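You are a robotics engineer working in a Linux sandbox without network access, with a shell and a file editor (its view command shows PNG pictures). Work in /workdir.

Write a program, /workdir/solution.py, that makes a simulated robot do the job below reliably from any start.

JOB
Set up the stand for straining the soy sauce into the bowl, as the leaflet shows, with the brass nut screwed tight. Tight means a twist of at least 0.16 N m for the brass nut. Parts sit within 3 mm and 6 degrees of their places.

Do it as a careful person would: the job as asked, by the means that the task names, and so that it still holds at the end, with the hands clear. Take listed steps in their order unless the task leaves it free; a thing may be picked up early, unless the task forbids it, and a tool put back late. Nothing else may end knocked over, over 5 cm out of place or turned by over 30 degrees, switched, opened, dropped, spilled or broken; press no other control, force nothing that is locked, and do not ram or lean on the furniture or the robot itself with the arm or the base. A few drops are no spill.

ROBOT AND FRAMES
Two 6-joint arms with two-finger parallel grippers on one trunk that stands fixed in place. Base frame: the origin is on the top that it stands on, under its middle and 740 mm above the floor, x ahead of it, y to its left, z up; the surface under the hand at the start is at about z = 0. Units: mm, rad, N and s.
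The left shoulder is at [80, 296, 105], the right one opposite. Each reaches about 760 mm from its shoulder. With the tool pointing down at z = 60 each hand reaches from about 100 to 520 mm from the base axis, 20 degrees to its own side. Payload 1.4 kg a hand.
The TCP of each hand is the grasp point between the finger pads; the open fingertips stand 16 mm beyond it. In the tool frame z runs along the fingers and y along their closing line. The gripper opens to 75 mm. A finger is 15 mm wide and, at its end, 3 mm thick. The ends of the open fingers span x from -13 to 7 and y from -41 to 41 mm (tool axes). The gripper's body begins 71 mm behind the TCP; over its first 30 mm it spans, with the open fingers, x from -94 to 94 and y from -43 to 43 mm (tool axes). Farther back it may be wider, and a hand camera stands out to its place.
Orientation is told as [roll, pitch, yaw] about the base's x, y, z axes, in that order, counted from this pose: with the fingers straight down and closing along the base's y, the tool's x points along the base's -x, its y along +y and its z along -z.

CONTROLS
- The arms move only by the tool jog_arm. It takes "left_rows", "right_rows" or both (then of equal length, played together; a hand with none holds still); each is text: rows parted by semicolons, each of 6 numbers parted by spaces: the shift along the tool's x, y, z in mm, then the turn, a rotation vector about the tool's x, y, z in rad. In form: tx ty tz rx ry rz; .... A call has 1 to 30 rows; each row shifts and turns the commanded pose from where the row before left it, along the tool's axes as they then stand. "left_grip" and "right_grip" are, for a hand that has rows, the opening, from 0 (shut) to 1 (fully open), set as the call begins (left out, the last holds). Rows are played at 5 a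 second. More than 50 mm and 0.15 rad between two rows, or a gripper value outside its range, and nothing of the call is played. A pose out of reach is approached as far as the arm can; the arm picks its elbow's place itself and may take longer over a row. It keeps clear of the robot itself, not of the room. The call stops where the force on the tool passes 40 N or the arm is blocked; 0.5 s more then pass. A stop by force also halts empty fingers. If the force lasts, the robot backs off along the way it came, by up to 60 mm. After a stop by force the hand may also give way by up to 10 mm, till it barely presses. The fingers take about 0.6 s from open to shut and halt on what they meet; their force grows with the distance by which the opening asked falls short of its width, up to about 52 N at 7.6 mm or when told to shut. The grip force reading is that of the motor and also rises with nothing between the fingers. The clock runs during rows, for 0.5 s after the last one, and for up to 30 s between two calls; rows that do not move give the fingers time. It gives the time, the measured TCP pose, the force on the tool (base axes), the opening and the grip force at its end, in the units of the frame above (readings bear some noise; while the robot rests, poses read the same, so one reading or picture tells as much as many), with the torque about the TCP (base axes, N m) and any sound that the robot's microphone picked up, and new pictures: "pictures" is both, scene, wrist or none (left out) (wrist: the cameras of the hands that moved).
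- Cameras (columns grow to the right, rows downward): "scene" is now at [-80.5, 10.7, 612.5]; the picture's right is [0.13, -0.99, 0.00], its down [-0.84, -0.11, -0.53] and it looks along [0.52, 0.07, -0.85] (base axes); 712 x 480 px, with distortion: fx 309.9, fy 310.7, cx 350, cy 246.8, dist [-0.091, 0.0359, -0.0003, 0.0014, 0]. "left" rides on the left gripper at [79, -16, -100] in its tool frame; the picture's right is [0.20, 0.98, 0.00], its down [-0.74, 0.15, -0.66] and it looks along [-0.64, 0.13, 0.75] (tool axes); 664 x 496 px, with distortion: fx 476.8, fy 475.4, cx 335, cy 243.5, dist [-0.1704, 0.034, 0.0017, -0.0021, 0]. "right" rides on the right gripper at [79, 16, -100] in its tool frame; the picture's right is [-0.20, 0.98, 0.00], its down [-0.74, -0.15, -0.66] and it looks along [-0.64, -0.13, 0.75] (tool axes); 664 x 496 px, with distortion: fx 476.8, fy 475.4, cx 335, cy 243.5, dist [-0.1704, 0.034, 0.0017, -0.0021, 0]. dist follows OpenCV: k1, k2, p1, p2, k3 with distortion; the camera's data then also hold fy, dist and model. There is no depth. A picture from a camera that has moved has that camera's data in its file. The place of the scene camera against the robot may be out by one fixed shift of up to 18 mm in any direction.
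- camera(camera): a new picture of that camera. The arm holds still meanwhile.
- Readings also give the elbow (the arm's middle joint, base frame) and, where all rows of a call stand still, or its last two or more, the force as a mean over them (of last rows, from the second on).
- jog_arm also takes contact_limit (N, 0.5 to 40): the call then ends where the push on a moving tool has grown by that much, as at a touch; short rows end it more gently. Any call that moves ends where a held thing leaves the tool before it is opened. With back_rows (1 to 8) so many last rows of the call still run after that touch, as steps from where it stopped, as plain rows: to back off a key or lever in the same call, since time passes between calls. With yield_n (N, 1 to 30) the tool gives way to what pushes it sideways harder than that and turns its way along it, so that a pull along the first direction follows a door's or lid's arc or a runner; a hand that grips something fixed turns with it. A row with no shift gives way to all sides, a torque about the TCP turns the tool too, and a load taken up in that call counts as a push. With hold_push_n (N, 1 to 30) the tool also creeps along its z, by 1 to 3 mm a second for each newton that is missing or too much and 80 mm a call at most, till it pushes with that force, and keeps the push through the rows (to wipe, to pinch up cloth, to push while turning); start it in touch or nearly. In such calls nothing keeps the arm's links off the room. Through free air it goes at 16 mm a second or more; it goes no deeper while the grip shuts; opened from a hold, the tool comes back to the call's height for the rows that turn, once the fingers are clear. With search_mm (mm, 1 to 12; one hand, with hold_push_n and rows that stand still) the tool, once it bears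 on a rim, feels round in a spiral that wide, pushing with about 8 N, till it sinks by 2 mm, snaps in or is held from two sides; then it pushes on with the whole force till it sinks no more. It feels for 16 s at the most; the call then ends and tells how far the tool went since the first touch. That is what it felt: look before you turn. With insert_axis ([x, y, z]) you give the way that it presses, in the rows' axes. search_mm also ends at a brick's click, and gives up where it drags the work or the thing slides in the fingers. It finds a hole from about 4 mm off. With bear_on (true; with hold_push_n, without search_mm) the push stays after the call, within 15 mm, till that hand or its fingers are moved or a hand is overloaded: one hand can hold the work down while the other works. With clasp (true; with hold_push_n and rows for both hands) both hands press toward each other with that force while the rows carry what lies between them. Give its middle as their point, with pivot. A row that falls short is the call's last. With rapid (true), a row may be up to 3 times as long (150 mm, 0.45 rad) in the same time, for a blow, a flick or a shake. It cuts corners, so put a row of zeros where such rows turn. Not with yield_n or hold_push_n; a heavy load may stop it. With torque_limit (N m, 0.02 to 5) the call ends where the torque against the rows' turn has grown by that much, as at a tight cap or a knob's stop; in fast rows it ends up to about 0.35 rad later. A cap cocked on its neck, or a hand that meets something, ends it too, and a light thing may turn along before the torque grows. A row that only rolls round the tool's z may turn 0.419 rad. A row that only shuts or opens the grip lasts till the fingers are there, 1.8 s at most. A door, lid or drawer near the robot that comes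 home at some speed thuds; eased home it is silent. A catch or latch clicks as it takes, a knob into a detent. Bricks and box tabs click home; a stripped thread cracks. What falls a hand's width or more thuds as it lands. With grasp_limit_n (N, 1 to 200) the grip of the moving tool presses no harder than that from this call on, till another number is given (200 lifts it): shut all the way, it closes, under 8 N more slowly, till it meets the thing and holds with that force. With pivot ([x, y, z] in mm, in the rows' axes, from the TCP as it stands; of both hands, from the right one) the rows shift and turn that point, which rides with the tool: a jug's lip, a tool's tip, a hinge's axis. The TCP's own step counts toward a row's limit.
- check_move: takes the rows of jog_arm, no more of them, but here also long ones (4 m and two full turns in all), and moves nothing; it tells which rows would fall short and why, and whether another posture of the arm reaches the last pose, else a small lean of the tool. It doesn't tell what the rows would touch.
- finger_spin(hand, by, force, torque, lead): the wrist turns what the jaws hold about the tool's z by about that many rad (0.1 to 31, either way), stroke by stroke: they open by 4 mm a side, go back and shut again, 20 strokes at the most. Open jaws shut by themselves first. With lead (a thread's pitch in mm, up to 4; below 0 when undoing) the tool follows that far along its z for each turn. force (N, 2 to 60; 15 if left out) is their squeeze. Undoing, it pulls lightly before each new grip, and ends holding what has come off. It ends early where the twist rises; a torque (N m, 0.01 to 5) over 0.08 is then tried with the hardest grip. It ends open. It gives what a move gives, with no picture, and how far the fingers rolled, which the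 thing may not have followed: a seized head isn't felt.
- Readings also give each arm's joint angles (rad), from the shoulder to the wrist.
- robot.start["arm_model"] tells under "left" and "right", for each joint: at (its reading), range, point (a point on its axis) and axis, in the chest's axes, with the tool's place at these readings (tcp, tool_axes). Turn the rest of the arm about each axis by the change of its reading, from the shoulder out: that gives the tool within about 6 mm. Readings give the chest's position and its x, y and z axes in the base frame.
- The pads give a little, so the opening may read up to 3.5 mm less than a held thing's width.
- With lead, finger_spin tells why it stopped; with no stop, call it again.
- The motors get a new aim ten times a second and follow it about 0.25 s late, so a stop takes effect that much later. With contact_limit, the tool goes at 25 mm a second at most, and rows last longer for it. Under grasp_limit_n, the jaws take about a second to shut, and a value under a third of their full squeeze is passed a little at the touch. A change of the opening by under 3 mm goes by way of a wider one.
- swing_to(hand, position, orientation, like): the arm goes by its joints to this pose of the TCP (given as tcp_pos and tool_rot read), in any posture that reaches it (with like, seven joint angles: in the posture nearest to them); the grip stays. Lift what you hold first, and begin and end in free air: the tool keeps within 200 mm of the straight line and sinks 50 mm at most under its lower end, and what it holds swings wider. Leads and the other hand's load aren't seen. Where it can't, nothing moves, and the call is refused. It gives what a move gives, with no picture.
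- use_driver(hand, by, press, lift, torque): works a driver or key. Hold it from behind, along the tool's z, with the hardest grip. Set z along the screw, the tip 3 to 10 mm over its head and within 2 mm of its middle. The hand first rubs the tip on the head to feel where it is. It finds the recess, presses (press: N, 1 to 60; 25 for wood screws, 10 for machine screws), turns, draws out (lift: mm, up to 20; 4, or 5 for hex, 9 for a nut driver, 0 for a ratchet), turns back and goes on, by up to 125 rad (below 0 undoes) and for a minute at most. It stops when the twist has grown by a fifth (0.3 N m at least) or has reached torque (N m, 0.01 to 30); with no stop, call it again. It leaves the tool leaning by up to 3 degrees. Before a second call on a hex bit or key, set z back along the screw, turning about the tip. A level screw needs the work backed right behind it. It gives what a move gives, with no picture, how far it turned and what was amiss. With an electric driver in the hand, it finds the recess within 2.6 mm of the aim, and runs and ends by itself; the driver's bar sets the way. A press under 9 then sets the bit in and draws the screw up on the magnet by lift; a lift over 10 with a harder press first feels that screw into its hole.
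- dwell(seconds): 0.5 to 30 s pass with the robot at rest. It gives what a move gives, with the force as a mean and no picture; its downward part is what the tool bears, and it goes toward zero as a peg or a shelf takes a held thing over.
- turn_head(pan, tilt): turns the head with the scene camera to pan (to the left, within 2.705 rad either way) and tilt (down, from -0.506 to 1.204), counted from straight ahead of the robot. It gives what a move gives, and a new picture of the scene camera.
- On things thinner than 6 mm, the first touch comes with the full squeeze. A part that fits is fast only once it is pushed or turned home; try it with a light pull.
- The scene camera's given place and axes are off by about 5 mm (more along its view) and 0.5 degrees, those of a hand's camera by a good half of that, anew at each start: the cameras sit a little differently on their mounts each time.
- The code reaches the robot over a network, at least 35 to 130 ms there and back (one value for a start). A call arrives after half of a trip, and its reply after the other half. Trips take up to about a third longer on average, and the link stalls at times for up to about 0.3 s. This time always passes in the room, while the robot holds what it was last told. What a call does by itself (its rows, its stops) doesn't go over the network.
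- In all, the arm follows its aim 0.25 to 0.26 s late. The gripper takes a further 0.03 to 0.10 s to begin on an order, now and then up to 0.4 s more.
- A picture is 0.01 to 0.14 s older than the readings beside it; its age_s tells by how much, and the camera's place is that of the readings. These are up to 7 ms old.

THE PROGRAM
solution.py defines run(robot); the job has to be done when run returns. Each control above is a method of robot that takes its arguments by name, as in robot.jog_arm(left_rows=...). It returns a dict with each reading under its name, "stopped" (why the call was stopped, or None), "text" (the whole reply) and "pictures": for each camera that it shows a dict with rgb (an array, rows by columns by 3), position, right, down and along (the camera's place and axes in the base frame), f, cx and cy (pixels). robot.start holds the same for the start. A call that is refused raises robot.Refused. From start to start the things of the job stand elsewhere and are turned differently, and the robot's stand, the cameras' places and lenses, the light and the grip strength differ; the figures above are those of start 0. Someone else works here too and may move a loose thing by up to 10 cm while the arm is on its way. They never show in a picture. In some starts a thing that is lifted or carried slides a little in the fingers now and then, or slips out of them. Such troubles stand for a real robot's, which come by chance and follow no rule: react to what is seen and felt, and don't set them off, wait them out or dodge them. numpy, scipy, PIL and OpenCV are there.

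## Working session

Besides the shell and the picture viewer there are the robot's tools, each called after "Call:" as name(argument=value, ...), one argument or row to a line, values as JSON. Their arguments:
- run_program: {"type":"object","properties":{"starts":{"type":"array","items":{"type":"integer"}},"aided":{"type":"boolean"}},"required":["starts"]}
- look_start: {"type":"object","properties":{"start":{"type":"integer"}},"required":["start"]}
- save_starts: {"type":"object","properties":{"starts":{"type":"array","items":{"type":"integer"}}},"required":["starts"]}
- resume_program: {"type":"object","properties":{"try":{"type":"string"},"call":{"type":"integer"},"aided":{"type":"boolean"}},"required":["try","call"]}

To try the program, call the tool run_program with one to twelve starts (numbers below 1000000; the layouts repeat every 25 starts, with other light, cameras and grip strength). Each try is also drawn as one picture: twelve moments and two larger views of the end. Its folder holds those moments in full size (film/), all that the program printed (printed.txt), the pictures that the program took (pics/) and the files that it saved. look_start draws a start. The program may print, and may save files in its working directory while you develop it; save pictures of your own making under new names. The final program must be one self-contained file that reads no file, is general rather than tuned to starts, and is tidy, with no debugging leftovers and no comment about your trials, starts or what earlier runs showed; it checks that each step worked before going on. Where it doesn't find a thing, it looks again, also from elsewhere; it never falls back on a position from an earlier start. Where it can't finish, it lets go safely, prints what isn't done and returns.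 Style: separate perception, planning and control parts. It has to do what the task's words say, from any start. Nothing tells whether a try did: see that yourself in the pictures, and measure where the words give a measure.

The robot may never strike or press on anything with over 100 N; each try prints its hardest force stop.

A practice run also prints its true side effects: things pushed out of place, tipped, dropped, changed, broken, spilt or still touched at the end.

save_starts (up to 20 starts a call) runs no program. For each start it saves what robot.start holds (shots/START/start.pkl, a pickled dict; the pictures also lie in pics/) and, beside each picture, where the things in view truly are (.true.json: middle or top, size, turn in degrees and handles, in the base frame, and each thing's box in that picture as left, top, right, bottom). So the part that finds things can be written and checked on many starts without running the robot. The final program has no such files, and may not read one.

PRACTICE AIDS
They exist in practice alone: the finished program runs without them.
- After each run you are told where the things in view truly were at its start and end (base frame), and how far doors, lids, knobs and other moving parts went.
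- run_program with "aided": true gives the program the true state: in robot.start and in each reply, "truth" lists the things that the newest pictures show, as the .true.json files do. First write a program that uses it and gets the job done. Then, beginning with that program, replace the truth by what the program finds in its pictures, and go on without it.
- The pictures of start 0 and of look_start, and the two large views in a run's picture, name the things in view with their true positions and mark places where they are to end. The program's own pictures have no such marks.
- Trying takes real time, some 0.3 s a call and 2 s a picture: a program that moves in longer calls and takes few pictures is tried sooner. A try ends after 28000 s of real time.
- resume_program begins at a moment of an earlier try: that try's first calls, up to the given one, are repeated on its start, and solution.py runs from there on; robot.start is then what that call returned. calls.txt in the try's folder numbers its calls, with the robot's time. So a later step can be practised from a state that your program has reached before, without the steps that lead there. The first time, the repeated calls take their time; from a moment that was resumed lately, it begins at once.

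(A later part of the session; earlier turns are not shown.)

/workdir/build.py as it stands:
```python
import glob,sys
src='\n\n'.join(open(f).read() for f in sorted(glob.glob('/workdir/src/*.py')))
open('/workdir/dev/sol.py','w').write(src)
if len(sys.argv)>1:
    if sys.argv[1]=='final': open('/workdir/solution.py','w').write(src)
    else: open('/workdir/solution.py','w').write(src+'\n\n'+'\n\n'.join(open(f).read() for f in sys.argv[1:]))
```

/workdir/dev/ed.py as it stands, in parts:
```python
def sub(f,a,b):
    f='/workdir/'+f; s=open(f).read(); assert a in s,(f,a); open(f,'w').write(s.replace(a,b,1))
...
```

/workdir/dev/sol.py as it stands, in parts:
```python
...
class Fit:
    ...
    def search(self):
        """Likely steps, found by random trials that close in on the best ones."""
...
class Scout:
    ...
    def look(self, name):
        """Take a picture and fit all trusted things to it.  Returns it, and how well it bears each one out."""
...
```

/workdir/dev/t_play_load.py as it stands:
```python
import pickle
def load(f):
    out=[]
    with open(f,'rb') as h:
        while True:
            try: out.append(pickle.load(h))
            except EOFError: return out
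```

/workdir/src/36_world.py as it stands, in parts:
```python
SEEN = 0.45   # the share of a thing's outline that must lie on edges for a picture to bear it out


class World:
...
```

```bash
cd /workdir; cat src/62_porter.py src/64_fitting.py src/66_screwing.py 
```

```text
# =============================================================================
# The job: taking up, carrying and setting down
# =============================================================================

GRIP_FORCE = 28.0
EMPTY = 1.5                                         # the most that jaws read when shut on nothing
GRASPED = spread((2, 0.4, 2), (0.04, 0.06, 0.04))   # how far closing fingers may move a part (tool axes)
SLIDE = spread((4, 0.1, 4), (0.02, 0.1, 0.02))      # how far it may slide between them later
SWINGS = turn(Y, np.array([0, 0.25, -0.25, 0.5, -0.5, 0.8, -0.8]))


def slid_poses(arm, part):
    """Poses in the fingers to which a part may have swung or sunk."""
    downward = -arm.pose()[2, :3] * (1, 0, 1)
    return products(shift(*np.outer(downward, (0, 10, 20))), SWINGS, part.relative())


class Porter:
    """Takes parts up, carries them and sets them down, watching all the while."""

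    def __init__(self, scout):
        self.scout, self.rig, self.world, self.things = scout, scout.rig, scout.world, scout.things

    def holder(self, part):
        """The hand that holds a part, if any."""
        return next((hand for hand in self.rig.hands.values() if hand.arm.load is part), None)

    def grasp(self, hand, part, off_centre=0.0, force=GRIP_FORCE):
        """Shut the fingers on a part that stands so far off their middle."""
        relative = shift(0, -off_centre, 0) @ inverse(hand.arm.pose()) @ part.pose()
        hand.close(force)
        if not max(part.kind.width - 4.5, EMPTY) < hand.arm.opening < part.kind.width + 4:
            part.trusted = False
            hand.set_opening(opening_for(part.kind))
            raise Setback("the fingers did not close on it")
        part.put(hand.arm, relative, carried(inverse(relative), GRASPED), carried(inverse(relative), SLIDE))
        hand.take_load(part)

    def let_go(self, hand, carrier):
        """Open the fingers and draw them back; the part stays about where it is."""
        part, pose = hand.arm.load, hand.arm.load.pose()
        hand.take_load(None)
        part.put(carrier, pose if carrier is None else inverse(carrier.pose()) @ pose, resting_spread(part.kind, pose))
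        hand.relax()
        hand.set_opening(opening_for(part.kind))
        with suppress(Setback):
            hand.glide(hand.arm.pose() @ shift(0, 0, -STAND_OFF), 70.0)

    def measure_hold(self, hand, cameras):
        """Measure anew how a part lies in the fingers.  Returns False where the pictures don't bear it out."""
        part, supports = hand.arm.load, []
        if hand.arm.opening < EMPTY:
            raise Setback("it has left the fingers")
        part.loosen(0.06)
        for side in cameras:
            view, verdict = self.scout.look(side)
            if part in verdict:
                supports.append(verdict[part])
                if verdict[part] < 0.55 and self.world.relocate(
                        view, part, slid_poses(hand.arm, part), part.slip, max(0.6, verdict[part] + 0.15)):
                    supports.append(1.0)
        return max(supports, default=1.0) >= SEEN

    def check_hold(self, hand, cameras=None):
        if not self.measure_hold(hand, cameras or [hand.side]):
            raise Setback("it has moved too far in the fingers")

    def pick(self, part, transfer):
        """Take a part from where it lies.  Returns the hand."""
        rise = max(LIFT, clearing_height(self.world, part))
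        try:
            side, tool = transfer.pick(rise)
        except Setback:
            part.trusted = False
            raise
        hand, grip = self.rig.hands[side], inverse(part.pose()) @ tool
        self.rig.park(self.rig.other(hand))
        hand.set_opening(opening_for(part.kind))
        self.rig.go(hand, hand.arm.posture_for(tool @ shift(0, 0, -STAND_OFF)))
        for back in (20.0, 0.0, 0.0):
            before = part.pose()
            if self.scout.look(side)[1].get(part, 1.0) < SEEN or norm((part.pose() - before)[:3, 3]) > 10:
                part.trusted = False
                raise Setback("it is not where it was")
            tool = part.pose() @ grip @ shift(0, 0, -back)
            if norm((tool - hand.arm.pose())[:3, 3]) > 4:
                hand.glide(tool)
            hand.trim(tool, np.zeros(3), 1.2 if back == 0 else 3.0)
        self.grasp(hand, part, (inverse(hand.arm.pose()) @ tool)[1, 3])
        hand.glide(shift(0, 0, rise) @ hand.arm.pose())
        self.check_hold(hand)
        return hand

    def carry(self, hand, pose):
        """Take a held part through free air to a pose."""
        self.rig.go(hand, hand.arm.posture_for(pose @ inverse(hand.arm.load.relative())))

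    def set_down(self, hand, pose):
        """Stand a held part on a flat top."""
        part = hand.arm.load
        self.carry(hand, shift(0, 0, LIFT) @ pose)
        self.measure_hold(hand, [hand.side])
        tool = pose @ inverse(part.relative())
        hand.glide(shift(0, 0, 6) @ tool)
        hand.trim(shift(0, 0, 6) @ tool, np.zeros(3), 2.5)
        hand.glide(shift(0, 0, -1.5) @ tool, 15.0, free=False)
        self.let_go(hand, None)
        part.trusted = self.scout.look(hand.side)[1].get(part, 0.0) >= 0.6

    def put_aside(self, hand):
        """Set a held part down wherever there is room for it."""
        part = hand.arm.load
        room = Room(self.world, hand.arm, [part], alone=True)
        self.rig.park(self.rig.other(hand))
        for batch in spare_poses(self.world, part):
            poses = products(batch, part.kind.symmetry)
            costs = hold_costs(room, part.kind, poses @ inverse(part.relative()), LIFT, least_gap=-1.0)
            if np.isfinite(costs).any():
                return self.set_down(hand, poses[costs.argmin()])
        raise Setback("there is no place to set it down")

    def bring(self, part, seat, rise):
        """Get a part into a hand that can reach its seat.  Returns the hand, and the part's pose on the seat."""
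        for _ in range(4):
            hand = self.holder(part)
            if not hand:
                self.scout.clear_doubts(part)
            transfer = Transfer(self.world, part, seat, rise)
            hand = hand or self.pick(part, transfer)
            stop, pose = transfer.destination(hand.side)
            if stop is transfer.seat:
                return hand, pose
            self.set_down(hand, pose)
        raise Setback("no grip brought it to its seat")
# =============================================================================
# The job: fitting a part
# =============================================================================

HOVER = 14.0   # the height over the mouth of a seat to which a part is carried
NUDGES = [(0, 0), (0, 0), (1.5, 0), (-1.5, 0), (0, 1.5), (0, -1.5)]
LIGHT_PUSHES, FIRM_PUSHES = (0.8, 2.5), (2.5, 4.5, 7.0)


class Insertion:
    """Lowers a held part onto its seat, under the eyes of the other hand's camera."""

    def __init__(self, porter, hand, step, pose):
        self.porter, self.hand, self.step = porter, hand, step
        self.part, self.host = hand.arm.load, porter.things[step.host]
        self.seat = inverse(self.host.pose()) @ pose
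        self.cameras = [hand.side]
        self.last_drop = np.clip(0.3 * step.travel, 2.2, 6.0)   # where a fingertip meets the stand first

    def tool_at(self, height, nudge=(0, 0)):
        return self.host.pose() @ shift(*nudge, height) @ self.seat @ inverse(self.part.relative())

    @property
    def tip(self):
        """The middle of the edge that touches first, in tool axes."""
        return (self.part.relative() @ inverse(self.seat) @ self.step.bearing)[:3, 3]

    @property
    def place(self):
        """Where that point is from its place on the seat, in the host's axes."""
        return (inverse(self.host.pose()) @ self.hand.arm.pose() @ shift(*self.tip) - self.step.bearing)[:3, 3]

    @property
    def height(self):
        return self.place[2]

    def ahead(self):
        """Poses of the tool that the other arm has to leave free."""
        return [self.tool_at(self.step.travel / 2), self.tool_at(0), self.tool_at(0) @ shift(0, 0, -STAND_OFF)]

    def watch(self):
        self.porter.check_hold(self.hand, self.cameras)

    def approach(self):
        """Carry the part over its seat, and have it looked at there from two sides."""
        self.porter.carry(self.hand, self.tool_at(self.step.travel + HOVER) @ self.part.relative())
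        self.watch()
        witness, arm = self.porter.rig.other(self.hand), self.hand.arm
        mouth = (self.host.pose() @ self.step.bearing)[:3, 3] + self.step.travel * UP
        unlike = [arm.pose()[:3, 1]]
        witness.set_opening(FULL_OPENING)
        for _ in range(2):
            found = self.porter.scout.aim(mouth, 220.0, 0.3, unlike, [witness], self.ahead())
            self.cameras = [self.hand.side] + [witness.side] * bool(found)
            self.porter.measure_hold(self.hand, self.cameras[1:])
            unlike = [witness.arm.camera()[:3, 2], arm.camera()[:3, 2]]

    def line_up(self, nudge):
        """Bring the part just over the mouth of its seat, again and again till it comes to rest in line."""
        if self.height < self.step.travel + 2:
            self.hand.glide(self.tool_at(self.step.travel + 8), 25.0, free=False)
        for height in (8.0, 4.0, 4.0, 4.0):
            self.hand.swoop(self.tool_at(self.step.travel + height, nudge), self.tip, 10.0)
            self.watch()
            if height < 5 and norm(self.place[:2] - nudge) < 0.6 + 0.3 * self.step.play[0]:
                return

    def ease_to(self, height, slack, pushes):
        """Ease the part down where it has stuck short of a height.  Returns whether it got within some slack of it."""
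        self.watch()
        for push in pushes:
            if self.height < height + slack:
                break
            self.wiggle(self.tool_at(max(self.height - 2, height)), push)
            self.watch()
            if self.height > height + slack + 4:
                self.hand.glide(self.tool_at(max(self.height - 20, height)), 20.0, free=False)
        return self.height < height + slack

    def lower_to(self, height, slack, pushes):
        self.hand.glide(self.tool_at(height), 10.0 + 0.6 * abs(self.height - height), free=False)
        return self.ease_to(height, slack, pushes)

    def wiggle(self, tool, push):
        """Bear down gently while feeling round in a widening and narrowing spiral, and twisting a little."""
        phases = np.arange(1, 25) / 24
        radii, angles = 3.0 * np.sin(np.pi * phases) ** 0.7, 6 * np.pi * phases
        tip = shift(*(tool @ shift(*self.tip))[:3, 3])
        twist = 0.0 if self.part.kind.symmetry is ROUND else 0.05
        twists = tip @ turn(Z, twist * np.sin(4 * np.pi * phases)) @ inverse(tip)
        tools = shift(radii * np.cos(angles), radii * np.sin(angles), 0) @ twists @ tool
        self.hand.follow(self.hand.arm.posture_for(tools), force=-push * UP, free=False)
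        self.hand.relax()

    def enter(self, nudge):
        """Go just into the mouth.  Returns whether the part went in."""
        depth = min(7.0, 0.5 * self.step.travel)
        self.hand.swoop(self.tool_at(self.step.travel - depth, nudge), self.tip, depth + 8, free=False)
        return self.ease_to(self.step.travel - depth, max(depth - 3.5, 2.0), LIGHT_PUSHES)

    def drive_home(self):
        """Go by stages to a little beyond the seat.  Returns whether the part got there, or near enough to settle."""
        stages = np.linspace(self.height, 0, 2 + int(self.height / 45))[1:-1]
        if not all(self.lower_to(height, 12.0, FIRM_PUSHES) for height in stages):
            return False
        return self.lower_to(-1.0, 2.5, FIRM_PUSHES[:2]) or self.ease_to(-1.0, 1 + self.last_drop, FIRM_PUSHES[1:])

    def run(self):
        self.approach()
        for nudge in NUDGES:
            self.line_up(nudge)
            if self.enter(nudge) and (self.step.thread or self.drive_home()):
                return self.porter.let_go(self.hand, self.host)
        raise Setback("it would not go onto its seat")
# =============================================================================
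# The job: screwing the nut tight
# =============================================================================

TIGHT = 0.22          # N m; the task asks for 0.16
HARDEST_GRIP = 52.0
SEATED = 1.5          # the height under which the nut counts as down on its seat
STROKES, PATIENCE = 90, 12   # in all, and in a row without headway


class Screwing:
    """Turns a nut that hangs on its stud down in strokes, with a new grip for each, till it is tight."""

    def __init__(self, scout, step):
        self.scout, self.rig, self.step = scout, scout.rig, step
        self.nut, self.post = scout.things[step.part], scout.things[step.host]
        side, self.grip, self.headings = best_stroke(scout.world, self.nut, self.post.pose() @ step.seat)
        self.hand = self.rig.hands[side]

    @property
    def height(self):
        return (self.nut.relative() - self.step.seat)[2, 3]

    def tools(self, headings):
        return self.post.pose() @ shift(0, 0, self.height) @ self.step.seat @ turn(Z, headings) @ self.grip

    def watch(self, doubt):
        """See how high the nut is on the stud, allowing for some mm of doubt."""
        self.nut.put(self.post, shift(0, 0, self.height) @ self.step.seat, spread((0.4, 0.4, doubt), 0.03))
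        self.nut.trusted = True
        if self.scout.look(self.hand.side)[1].get(self.nut, 0.0) < SEEN:
            self.scout.lose(self.step.part)
            raise Setback("it is not seen on the stud")

    def sweep(self, headings, **options):
        self.hand.follow(self.hand.arm.posture_for(self.tools(np.r_[headings, headings[-1]])), **options)

    def stroke(self, force, limit, push):
        """Grip, turn clockwise, open and go back.  Returns whether the twist grew to a limit."""
        hand, resisted = self.hand, False
        hand.trim(self.tools(self.headings[0]), np.zeros(3), 2.0, tries=2)
        hand.close(force)
        try:
            if abs(hand.arm.opening - NUT.width) < 4:
                self.sweep(self.headings, force=-push * UP, free=False, torque_limit=limit)
                hand.relax()
        except Setback as stop:
            resisted = "torque" in str(stop)
        hand.set_opening(opening_for(NUT))
        reached = norm(to_step(inverse(hand.arm.pose()) @ self.tools(self.headings))[:, 3:]).argmin()
        self.sweep(self.headings[reached::-1])
        return resisted

    def turn_down(self):
        """Make strokes till three have met a tight twist with the nut on its seat.

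        A twist that is felt higher up comes from the joints' friction, and the limit is raised above it.
        On the seat, fingers that feel none have slid round the nut, and they grip harder.
        """
        force, limit, heights, tight = GRIP_FORCE, TIGHT, [self.height], 0
        while tight < 3:
            idle = sum(height < self.height + 0.5 for height in heights)
            if idle > PATIENCE or len(heights) > STROKES:
                raise Setback(f"it does not get tight; it is {self.height:.1f} mm over its seat")
            resisted = self.stroke(force, limit, push=3.0 if idle > 4 else 1.0)
            self.watch(1.0)
            if resisted and self.height < SEATED:
                tight += 1
            elif resisted:
                limit = min(limit + 0.02, 2 * TIGHT)
            elif heights[-1] < SEATED:
                force = min(force + 3, HARDEST_GRIP)
            heights.append(self.height)

    def run(self):
        hand = self.hand
        self.rig.park(self.rig.other(hand))
        hand.set_opening(opening_for(NUT))
        self.rig.go(hand, hand.arm.posture_for(self.tools(self.headings[0]) @ shift(0, 0, -STAND_OFF)))
        self.watch(3.0)
        hand.glide(self.tools(self.headings[0]))
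        try:
            self.watch(1.0)
            self.turn_down()
        finally:
            hand.glide(hand.arm.pose() @ shift(0, 0, -STAND_OFF), 70.0)
```

```bash
cd /workdir; cat src/70_job.py; cat dev/x_dev.py
```

```text
# =============================================================================
# The job: the leaflet's steps
# =============================================================================

TRIES = 7


class Assembler:
    """Works through the leaflet, checks each step and sets right what goes wrong."""

    def __init__(self, robot):
        self.world = World()
        self.rig = Rig(robot, self.world)
        self.scout = Scout(self.rig)
        self.porter = Porter(self.scout)
        self.things = self.scout.things

    def seat_error(self, step):
        """The step from a part's seat to where it is, about the edge that bears; its symmetry is allowed for."""
        part = self.things[step.part]
        errors = to_step(inverse(self.things[step.host].pose() @ step.bearing)
                         @ part.pose() @ part.kind.symmetry @ shift(0, 0, step.mouth))
        return errors[norm(errors[:, 3:]).argmin()] * (1, 1, 1, 1, 1, part.kind.symmetry is not ROUND)

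    def sits(self, step):
        error = self.seat_error(step)
        return (norm(error[:2]) < step.play[0] + 2.5 and abs(error[2]) < 1.8
                and norm(error[3:5]) < 0.05 and abs(error[5]) < 0.085)

    def views_of_seat(self, step, cameras):
        """The cameras that stand ready, then some more that are brought to look from other sides."""
        yield from cameras
        unlike = [self.world.arms[side].camera()[:3, 2] for side in cameras]
        for _ in range(2):
            hand = self.scout.aim((self.things[step.host].pose() @ step.bearing)[:3, 3], 200.0, 0.45, unlike)
            if hand:
                unlike.append(hand.arm.camera()[:3, 2])
                yield hand.side

    def check_seat(self, step, cameras):
        """Make sure by pictures that a part sits on its seat, and from then on believe it held there."""
        part, host, about = self.things[step.part], self.things[step.host], shift(0, 0, step.mouth)
        part.put(host, part.relative(), carried(about, spread(3, 0.07)))
        part.trusted, support = True, 0.0
        for count, side in enumerate(self.views_of_seat(step, cameras), 1):
            view, verdict = self.scout.look(side)
            support = max(support, verdict.get(part, 0.0))
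            if count >= len(cameras) and support >= SEEN and self.sits(step):
                sideways, tilt, heading = step.play
                play = carried(about, spread((sideways, sideways, 0.2), (tilt, tilt, heading)))
                part.put(host, step.seat @ turn(Z, self.seat_error(step)[5]), play / 2, play)
                self.world.register(view, [part])
                return
        error = self.seat_error(step)
        self.scout.lose(step.part)
        raise Setback(f"it seems {norm(error[:3]):.1f} mm and {np.degrees(norm(error[3:])):.0f} degrees off its seat")

    def seek_on_seat(self, step):
        """Look whether a missing part is on its seat, hangs over it or lies askew in it."""
        part, host, about = self.things[step.part], self.things[step.host], shift(0, 0, step.mouth)
        candidates = np.concatenate([
            shift(0, 0, np.arange(0, step.travel + 4, 6)) @ step.seat,
            products(step.seat, turn(Z, np.linspace(-0.6, 0.6, 5)) if step.kind is CUP else PLAIN),
            *(products(step.bearing @ shift(0, 0, 3 + 20 * tilt), circle(8) @ turn(Y, tilt) @ inverse(circle(8)),
                       inverse(about)) for tilt in (0.15, 0.35, 0.6) if step.host != "post")])
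        middle = (host.pose() @ step.bearing)[:3, 3] + step.travel / 3 * UP
        unlike, before = [], part.pose()
        for _ in range(2):
            seer = self.scout.aim(middle, 200.0 + step.travel, 0.5, unlike)
            if not seer:
                break
            view = self.scout.look(seer.side)[0]
            unlike.append(view.source.camera()[:3, 2])
            if part.trusted:
                return
            part.put(host, step.seat, spread(3, 0.06))
            part.trusted = self.world.relocate(view, part, candidates, carried(about, spread(3, 0.07)), 0.65)
            if not part.trusted:
                self.scout.note(step.part, part.kind, before)

    def recover(self, step, regrasp):
        """After a setback, bring a part that was in a hand to a state from which the step can begin anew."""
        part = self.things[step.part]
        hand = self.porter.holder(part)
        if not hand:
            return
        hand.close(GRIP_FORCE)
        if hand.arm.opening < EMPTY:
            self.porter.let_go(hand, None)
            return self.scout.lose(step.part)
        held = self.porter.measure_hold(hand, [hand.side])
        hand.glide(shift(0, 0, clearing_height(self.world, part)) @ hand.arm.pose())
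        if regrasp or not held:
            self.porter.put_aside(hand)

    def is_placed(self, step):
        """Whether a part is believed to be on its seat or, if it has a thread, on that."""
        if self.things[step.part].carrier is not self.things[step.host]:
            return False
        return self.sits(step) or (step.thread > 0 and norm(self.seat_error(step)[:3]) < step.thread + 4)

    def fit(self, step):
        """One try at a step."""
        part, host, cameras = self.things[step.part], self.things[step.host], []
        if not self.is_placed(step):
            hand, pose = self.porter.bring(part, host.pose() @ step.seat, step.travel + HOVER)
            insertion = Insertion(self.porter, hand, step, pose)
            insertion.run()
            cameras = insertion.cameras
        if step.thread:
            screwing = Screwing(self.scout, step)
            screwing.run()
            cameras = [screwing.hand.side]
        self.check_seat(step, cameras)

    def complete(self, step):
        """Try a step till it has worked."""
        for attempt in range(TRIES):
            try:
                self.recover(step, regrasp=attempt % 2 == 0)
                if attempt and not self.things[step.part].trusted and norm(self.seat_error(step)[:2]) < 120:
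                    self.seek_on_seat(step)
                return self.fit(step)
            except Setback as setback:
                print(f"{step.part}: {setback}")
        raise Setback(f"the {step.part} could not be fitted")

    def withdraw(self, step):
        """Set down what is held, and take both hands clear."""
        for _ in range(3):
            with suppress(Setback):
                self.recover(step, regrasp=True)
        for hand in list(self.rig.hands.values()) * 2:
            with suppress(Setback):
                self.rig.park(hand)


def run(robot):
    assembler, left = Assembler(robot), list(STEPS)
    try:
        assembler.rig.unfold()
        assembler.scout.survey()
        while left:
            assembler.complete(left[0])
            left.pop(0)
    except Setback as setback:
        print(f"Stopped: {setback}.  Not done: {', '.join(step.part for step in left)}.")
    assembler.withdraw((left or STEPS)[0])
# ---- development wrapper: logs, checkpoints
import pickle, time, traceback, io, sys
np.set_printoptions(precision=1, suppress=True, linewidth=200)
class D: n=0; log=None; rec=None; t=0; scout=None; t0=time.time(); pic=None; truth={}; step=STEPS[0]
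def say(*a):
    if D.log is None: D.log=open('log.txt','w'); D.rec=open('rec.pkl','wb')
    print(f'[{D.n} {D.t:.0f}s]',*a,file=D.log,flush=True)
def nm(b): return next((k for k,v in D.scout.things.items() if v is b),'?')
def wrap(cls,name):
    def deco(f):
        old=getattr(cls,name); setattr(cls,name,lambda self,*a,**k: f(old,self,*a,**k))
    return deco
@wrap(Scout,'__init__')
def _(old,self,rig):
    old(self,rig); D.scout=self; say('start')
@wrap(Rig,'call')
def _(old,self,control,**k):
    D.n+=1
    if D.n>1400: raise RuntimeError('too many calls')
    r=old(self,control,**k); D.t=r.get('t',D.t)
    if r.get('pictures'): D.pic=(D.n,list(r['pictures'])[0])
    if r.get('stopped'): say('STOPPED',r['stopped'])
    for line in r.get('text','').split('\n'):
        if 'sound' in line.lower() or 'heard' in line.lower(): say('SOUND',line)
    if D.rec: pickle.dump(dict(k='call',n=D.n,control=control,args=k,rep={a:b for a,b in r.items() if a not in('pictures',)},cmd={s:h.command for s,h in self.hands.items()},post={s:h.arm.posture for s,h in self.hands.items()}),D.rec)
    return r
@wrap(World,'register')
def _(old,self,view,bodies,*a,**k):
    self.recall(view); c0=view.source.camera(); t0=time.time()
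    v=old(self,view,bodies,*a,**k); c1=view.source.camera()
    held=''
    for b in bodies:
        if isinstance(b.carrier,Arm) and b in v: held+=f' held {to_step(b.anchor@from_step(self.belief.mean[b.block])@inverse(b.anchor))*[1,1,1,1e3,1e3,1e3]}'
    say('  reg',D.pic,to_step(inverse(c0)@c1)*[1,1,1,1e3,1e3,1e3],f'{time.time()-t0:.1f}s',' '.join(f'{nm(b)[:7]}:{s:.2f}' for b,s in v.items()),held)
    pickle.dump(dict(k='reg',pic=D.pic,cam=c1,bodies=[(nm(b),b.pose()) for b in self.bodies],verdict={nm(b):s for b,s in v.items()},tools={s:(a.pose(),a.opening) for s,a in self.arms.items()}),D.rec); D.rec.flush()
    return v
@wrap(World,'relocate')
def _(old,self,view,body,*a,**k):
    p=body.pose(); r=old(self,view,body,*a,**k); say('RELOCATE',nm(body),r,to_step(inverse(p)@body.pose())*[1,1,1,1e3,1e3,1e3]); return r
@wrap(Body,'loosen')
def _(old,self,share=1.0):
    if share==1: say('SLIP',nm(self))
    old(self,share)
@wrap(World,'align_fingers')
def _(old,self,arm,p):
    s=old(self,arm,p); say('fingers',arm.side,f'{s:.2f}',self.belief.mean[arm.mount]*[1,1,1,1e3,1e3,1e3]); return s
@wrap(Scout,'note')
def _(old,self,name,kind,p):
    say('note',name,kind.centre(p),f'tilt {tilt_of(p):.2f}'); return old(self,name,kind,p)
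@wrap(Scout,'confirm')
def _(old,self,view,name,*a):
    s=old(self,view,name,*a); say('confirm',name,f'{s:.2f}',self.things[name].trusted); return s
@wrap(Scout,'seek')
def _(old,self,name,thorough):
    say('SEEK',name,thorough); return old(self,name,thorough)
@wrap(Scout,'aim')
def _(old,self,*a,**k):
    h=old(self,*a,**k)
    if h: c=h.arm.camera(); say('aim',h.side,a[0],'dir',np.round(c[:3,2],2).tolist(),f'range {norm(c[:3,3]-a[0]):.0f}')
    else: say('NO VIEWPOINT',a[0])
    return h
def err(h,tool):
    p=h.arm.pose(); return np.r_[p[:3,3]-tool[:3,3],to_step(p@inverse(tool))[3:]*1e3]
@wrap(Hand,'glide')
def _(old,self,tool,*a,**k):
    d=tool[:3,3]-self.arm.pose()[:3,3]; old(self,tool,*a,**k); say('glide',self.side,d,'err',err(self,tool),'F',self.rig.reply[self.side+'_force'],self.arm.opening)
@wrap(Hand,'trim')
def _(old,self,tool,point,*a,**k):
    n=D.n; old(self,tool,point,*a,**k); say('trim',D.n-n,'err',(apply(self.arm.pose(),point[None])-apply(tool,point[None]))[0],err(self,tool)[3:],'bias',self.leads.mean[:,0]*1e3,'f',np.round(self.leads.mean[:,1],2).tolist())
@wrap(Hand,'travel')
def _(old,self,c):
    old(self,c); say('travel',self.side,len(c),np.round(c[-1],2).tolist(),'short',(c[-1]-self.arm.posture)*1e3)
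@wrap(Hand,'set_opening')
def _(old,self,o,**k):
    old(self,o,**k); say('opening',self.side,o,'->',self.arm.opening,self.rig.reply[self.side+'_gripper_force'])
@wrap(Insertion,'wiggle')
def _(old,self,tool,push):
    p=self.hand.arm.pose(); old(self,tool,push); say('WIGGLE',push,err(self.hand,p))
@wrap(Insertion,'line_up')
def _(old,self,nudge):
    say('LINEUP',nudge); old(self,nudge)
@wrap(Porter,'measure_hold')
def _(old,self,h,c):
    r=old(self,h,c); p=h.arm.load; st=D.step; off=inverse(self.things[st.host].pose()@st.seat)@p.pose()
    g=inverse(p.relative()); say('hold',nm(p),r,'tcp',g[:3,3],'z',np.round(g[:3,2],2).tolist(),'| off',apply(off,np.array([(0,0,st.mouth)]))[0]-(0,0,st.mouth),off[:2,2]*1e3,f'yaw {np.arctan2(off[1,0],off[0,0])*1e3:.0f}'); return r
@wrap(Porter,'set_down')
def _(old,self,h,p):
    say('SETDOWN',p[:3,3],f'tilt {tilt_of(p):.2f}'); old(self,h,p)
@wrap(Assembler,'sits')
def _(old,self,st):
    r=old(self,st); say('seat',st.part,bool(r),self.seat_error(st)*[1,1,1,1e3,1e3,1e3]); return r
@wrap(Assembler,'complete')
def _(old,self,st):
    D.step=st; say('=====',st.part); old(self,st); say('DONE',st.part,f'real {time.time()-D.t0:.0f}s'); checkpoint(st.part.split()[0])
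@wrap(Scout,'survey')
def _(old,self):
    say('survey'); old(self); checkpoint('survey')
_oi=Setback.__init__
def _si(self,*a): _oi(self,*a); say('SETBACK',*a)
Setback.__init__=_si
KINDS=[*FURNITURE.values(),*PART_KINDS.values()]
def checkpoint(tag):
    s=D.scout; W=s.world; ref=lambda c: None if c is None else c.side if isinstance(c,Arm) else nm(c)
    pickle.dump(dict(n=D.n,mean=W.belief.mean,cov=W.belief.covariance,white=W.white,depth=W.table_depth,told=W.head.told,
        bodies=[(nm(b),KINDS.index(b.kind),ref(b.carrier),b.anchor,b.trusted,b.slip) for b in W.bodies],
        arms={k:(a.readings,a.lag,a.opening,ref(a.load),a.looks) for k,a in W.arms.items()},
        hands={k:(h.command,h.way,h.leads.mean,h.leads.covariance) for k,h in s.rig.hands.items()}),open(f'ck_{tag}.pkl','wb'))
    say('CHECKPOINT',tag,D.n)
def restore(robot,path):
    c=pickle.load(open(path,'rb')) if isinstance(path,str) else pickle.loads(path)
    class R0:
        start=robot.start if 'left_joint angles' in robot.start else robot.dwell(seconds=.5)
        def __getattr__(s,k): return getattr(robot,k)
    A=Assembler(R0()); W,s,rig=A.world,A.scout,A.rig; D.n=c['n']+('left_joint angles' not in robot.start); say('restored')
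    for name,k,*_ in c['bodies']: s.things[name]=W.add(KINDS[k])
    get=lambda r: None if r is None else W.arms.get(r) or s.things[r]
    for name,_,car,anchor,tr,slip in c['bodies']: b=s.things[name]; b.carrier,b.anchor,b.trusted,b.slip=get(car),anchor,tr,slip
    W.belief.mean,W.belief.covariance,W.white,W.table_depth,W.head.told=c['mean'],c['cov'],c['white'],c['depth'],c['told']
    for k,a in W.arms.items(): a.readings,a.lag,a.opening,l,a.looks=c['arms'][k]; a.load=get(l)
    for k,h in rig.hands.items(): h.command,h.way,h.leads.mean,h.leads.covariance=c['hands'][k]
    return A
_run=run
def run(robot):
    try: (RUN if 'RUN' in globals() else _run)(robot)
    except BaseException as e:
        say(traceback.format_exc()); print(traceback.format_exc()[-600:])
    print(f'end {D.n} calls {D.t:.0f}s real {time.time()-D.t0:.0f}s')
@wrap(Hand,'swoop')
def _(old,self,tool,point,*a,**k):
    old(self,tool,point,*a,**k); say('swoop err',(apply(self.arm.pose(),point[None])-apply(tool,point[None]))[0],err(self,tool)[3:],'bias',self.leads.mean[:,0]*1e3,'f',np.round(self.leads.mean[:,1],2).tolist())
@wrap(Screwing,'sweep')
def _(old,self,h,**k):
    old(self,h,**k); r=self.rig.reply; s=self.hand.side; say('sweep',round(h[-1],2),'err',err(self.hand,self.tools(h[-1])),'F',r[s+'_force'],'M',r[s+'_moment'],self.hand.arm.opening,r[s+'_gripper_force'])
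@wrap(Assembler,'seek_on_seat')
def _(old,self,st):
    say('SEEKSEAT',st.part); old(self,st); say('SEEKSEAT ->',self.things[st.part].trusted,self.seat_error(st)*[1,1,1,1e3,1e3,1e3])
@wrap(Screwing,'watch')
def _(old,self,*a):
    old(self,*a); say('NUT',(self.nut.relative()-self.step.seat)[:3,3].round(2).tolist(),self.nut.relative()[:2,2]*1e3,'hand err',err(self.hand,self.tools(self.headings[0])))
```

```bash
cd /workdir/dev; python3 show.py 024_start101 585 592 597 609; grep -n -A45 "===== cup" ../runs/024_start101/log.txt | cut -c1-220 | head -90
```

```text
897:[581 1240s] ===== cup
898-[582 1250s] travel left 2 [0.0, -0.6, 1.45, 0.7, 0.0, 0.0] short [ 1.4  3.9  2.  -0.8 -1.6  4.5]
899-[583 1251s] opening right 75.0 -> 75.0 0.1
900-[584 1255s] travel right 2 [1.0, -0.37, 2.27, 1.02, -0.32, 1.4] short [-18.8   8.5  -4.1   2.   17.6  17.7]
901-[585 1255s]   reg (585, 'right') [ 0.4  1.4  1.2  0.2 -4.9 -1.7] 0.8s blue bo:0.75 basket:0.75 cup:0.34 
902-[585 1255s] SETBACK it is not where it was
903-[585 1255s] SEEKSEAT cup
904-[586 1259s] travel right 3 [0.73, -0.23, 2.03, 0.43, 0.42, 1.45] short [-10.3   0.3   0.1  -2.1   2.7  -6.1]
905-[586 1259s] aim right [328.3  68.2 156.6] dir [0.68, 0.21, -0.7] range 226
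906-[587 1259s] SLIP post
907-[587 1259s] SLIP gauze disc
908-[587 1259s]   reg (587, 'right') [ 0.1 -0.4 -0.2  1.5 -0.7 -0.7] 1.5s base:0.76 green b:0.82 blue bo:0.87 bowl:0.73 spacer:0.74 gauze d:0.53 lower a:0.74 upper a:0.73 funnel:0.53 
909-[587 1259s] RELOCATE cup False [0. 0. 0. 0. 0. 0.]
910-[587 1259s] note cup [ 219.4 -136.    27.1] tilt 0.19
911-[589 1275s] travel left 2 [0.07, 0.09, 2.04, 1.17, -1.29, -1.55] short [  1.3 -13.5  -0.8 -22.8  -4.5  -3.4]
912-[589 1275s] aim left [328.3  68.2 156.6] dir [-0.26, -0.55, -0.79] range 221
913-[590 1275s]   reg (590, 'left') [-1.3  0.4  0.1  1.9  1.7  1. ] 1.9s base:0.66 blue bo:0.86 bowl:0.69 gauze d:0.66 basket:0.69 lower a:0.86 upper a:0.83 funnel:0.65 
914-[590 1275s] RELOCATE cup False [0. 0. 0. 0. 0. 0.]
915-[590 1275s] note cup [ 219.4 -136.    27.1] tilt 0.19
916-[590 1275s] SEEKSEAT -> False [  206.8  -103.   -142.4   -31.8   244.1 -2829.6]
917-[591 1284s] travel right 2 [0.02, -0.54, 2.28, 1.31, 0.67, 0.68] short [-6.4 -1.1  1.7  5.5 -2.5  0.9]
918-[591 1284s] aim right [ 219.4 -136.    27.1] dir [0.41, 0.05, -0.91] range 273
919-[592 1284s] SLIP funnel
920-[592 1284s]   reg (592, 'right') [ 0.3 -0.1 -0.  -1.6  1.4 -2.7] 0.8s base:0.70 blue bo:0.94 bowl:0.83 
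921-[592 1284s] note cup [ 217.6 -141.8   26.3] tilt 0.15
922-[592 1284s]   reg (592, 'right') [-0.  -0.1 -0.  -0.  -0.   0.1] 0.3s cup:0.66 
923-[592 1284s] confirm cup 1.05 True
924-[593 1292s] travel right 2 [0.0, -0.6, 1.45, 0.7, 0.0, 0.0] short [23.  -2.5 -6.3 13.9 -9.7 -8.2]
925-[594 1293s] opening left 75.0 -> 75.0 0.1
926-[596 1304s] travel left 3 [-1.15, 0.04, 2.23, -0.04, -0.22, 0.38] short [-1.8  5.6 -1.2 12.3  0.4  0.7]
927-[597 1304s]   reg (597, 'left') [ 1.7 -1.4 -0.8 -1.3  1.2 -0.3] 0.9s blue bo:0.96 cup:0.47 
928-[598 1306s] glide left [ -1.7 -24.5 -18.7] err [-0.8 -1.3  1.3 -7.5  3.5  4. ] F [-2.2, 4.8, -0.1] 75.0
929-[598 1306s] trim 0 err [-0.8 -1.3  1.3] [-7.5  3.5  4. ] bias [-1.8 -0.7 -3.5  0.3 -1.7  0.7] f [0.83, 1.01, 0.97, 0.65, 1.35, 0.91]
930-[599 1306s]   reg (599, 'left') [ 0.1  0.1 -0.  -0.   0.1  1.2] 0.8s blue bo:0.88 cup:0.44 
931-[599 1306s] SETBACK it is not where it was
932-[599 1306s] SEEKSEAT cup
933-[600 1313s] travel left 3 [-0.18, -0.38, 2.08, 0.86, -0.77, -1.01] short [ 4.   3.4  5.7 -7.7 -0.7 -3.4]
934-[600 1313s] aim left [327.7  66.9 156.8] dir [0.69, -0.21, -0.69] range 229
935-[601 1313s]   reg (601, 'left') [-1.   1.   0.7  3.9  2.7  1.7] 2.9s base:0.85 green b:0.81 blue bo:0.84 bowl:0.67 spacer:0.82 gauze d:0.83 basket:0.74 lower a:0.89 upper a:0.69 funnel:0.68 
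936-[601 1313s] RELOCATE cup False [ 0. -0.  0.  0.  0.  0.]
937-[601 1313s] note cup [ 217.4 -142.3   27.2] tilt 0.19
938-[602 1327s] travel right 2 [0.43, 0.24, 1.67, 0.81, 1.13, 0.94] short [-15.4  -2.1   5.9 -24.7   4.    8. ]
939-[602 1327s] aim right [327.7  66.9 156.8] dir [0.29, 0.58, -0.76] range 223
940-[603 1327s]   reg (603, 'right') [ 0.5  2.  -0.  -2.4  1.7  1.5] 1.7s base:0.71 green b:0.86 bowl:0.73 gauze d:0.50 lower a:0.84 upper a:0.72 funnel:0.67 
941-[603 1327s] RELOCATE cup False [0. 0. 0. 0. 0. 0.]
942-[603 1327s] note cup [ 217.4 -142.3   27.2] tilt 0.19
```

View /workdir/view/m1.png

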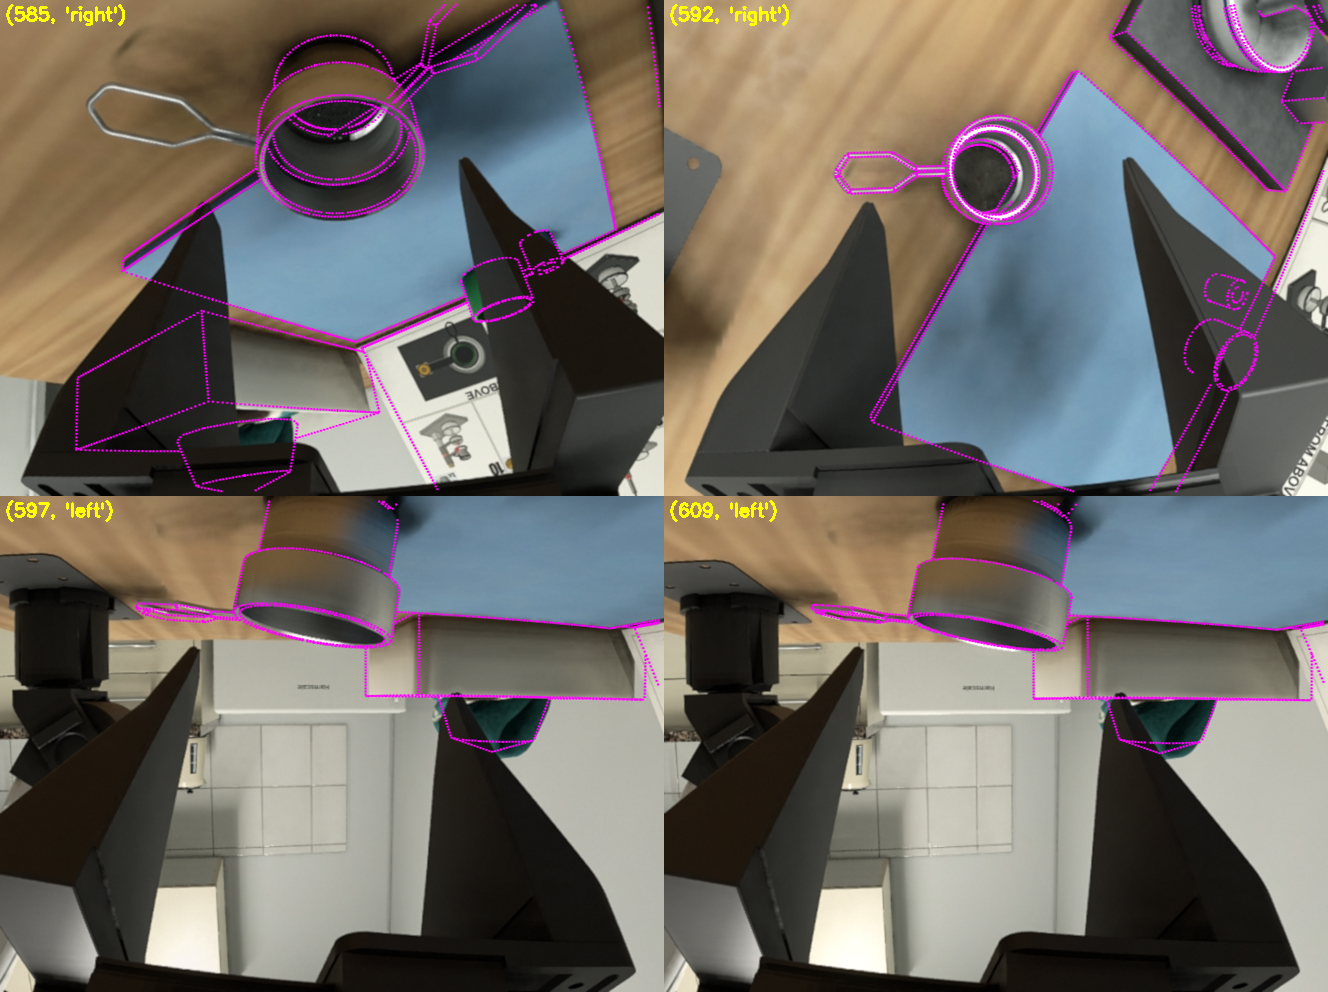

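```bash
cd /workdir/dev; cat > t_sup.py <<'E'
import re,glob,collections
S=collections.defaultdict(list)
for f in sorted(glob.glob('../runs/024_*/log.txt')):
    part=None; inpick=False
    for l in open(f):
        m=re.search(r'===== (.*)',l)
        if m: part=m.group(1).strip(); continue
        if part and 'reg (' in l and 'held' not in l:
            m=re.search(re.escape(part[:7])+r':([\d.]+)',l)
            if m: S[part].append(float(m.group(1)))
for k,v in S.items(): print(k,len(v),sorted(v)[:14])
E
python3 t_sup.py; cat ed.py
```

```text
bowl 54 [0.34, 0.49, 0.61, 0.63, 0.63, 0.64, 0.67, 0.67, 0.69, 0.7, 0.7, 0.71, 0.72, 0.73]
post 40 [0.56, 0.61, 0.62, 0.64, 0.65, 0.67, 0.68, 0.69, 0.71, 0.72, 0.72, 0.73, 0.73, 0.73]
lower arm 48 [0.65, 0.68, 0.69, 0.69, 0.69, 0.71, 0.72, 0.73, 0.74, 0.74, 0.74, 0.76, 0.77, 0.78]
funnel 35 [0.63, 0.64, 0.65, 0.66, 0.66, 0.66, 0.67, 0.67, 0.68, 0.69, 0.69, 0.7, 0.73, 0.73]
gauze disc 37 [0.53, 0.58, 0.59, 0.61, 0.63, 0.64, 0.65, 0.68, 0.73, 0.73, 0.75, 0.75, 0.75, 0.75]
spacer 36 [0.64, 0.65, 0.66, 0.68, 0.68, 0.7, 0.7, 0.71, 0.71, 0.72, 0.74, 0.76, 0.79, 0.79]
upper arm 49 [0.46, 0.54, 0.56, 0.58, 0.62, 0.63, 0.66, 0.66, 0.69, 0.69, 0.71, 0.71, 0.71, 0.71]
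nut 172 [0.42, 0.48, 0.48, 0.51, 0.54, 0.58, 0.58, 0.6, 0.6, 0.61, 0.61, 0.62, 0.63, 0.64]
cup 44 [0.34, 0.44, 0.47, 0.53, 0.54, 0.56, 0.56, 0.56, 0.58, 0.58, 0.59, 0.59, 0.6, 0.6]
basket 30 [0.45, 0.49, 0.57, 0.58, 0.59, 0.62, 0.67, 0.68, 0.69, 0.76, 0.79, 0.8, 0.81, 0.82]
def sub(f,a,b):
    f='/workdir/'+f; s=open(f).read(); assert a in s,(f,a); open(f,'w').write(s.replace(a,b,1))
def cut(f,a,b,new):
    f='/workdir/'+f; s=open(f).read(); i=s.index(a); j=s.index(b,i) if b else len(s); open(f,'w').write(s[:i]+new+s[j:])
```

```bash
cd /workdir/dev; python3 - <<'E'
from ed import *
sub('src/36_world.py',"SEEN = 0.45   # the share of a thing's outline that must lie on edges for a picture to bear it out\n",
"SEEN = 0.45     # the share of a thing's outline that must lie on edges for a picture to bear it out\nBELIED = 0.38   # the share under which a close picture shows that it is not there\n")
sub('src/62_porter.py',"self.scout.look(side)[1].get(part, 1.0) < SEEN or","self.scout.look(side)[1].get(part, 1.0) < BELIED or")
E
cd ..; python3 build.py dev/x_dev.py; python3 -c "import ast;ast.parse(open('solution.py').read())"; df -h /workdir | tail -1; du -sh runs
```

```text
/dev/vda        252G  3.8G   78G   5% /
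2.2G	runs
```

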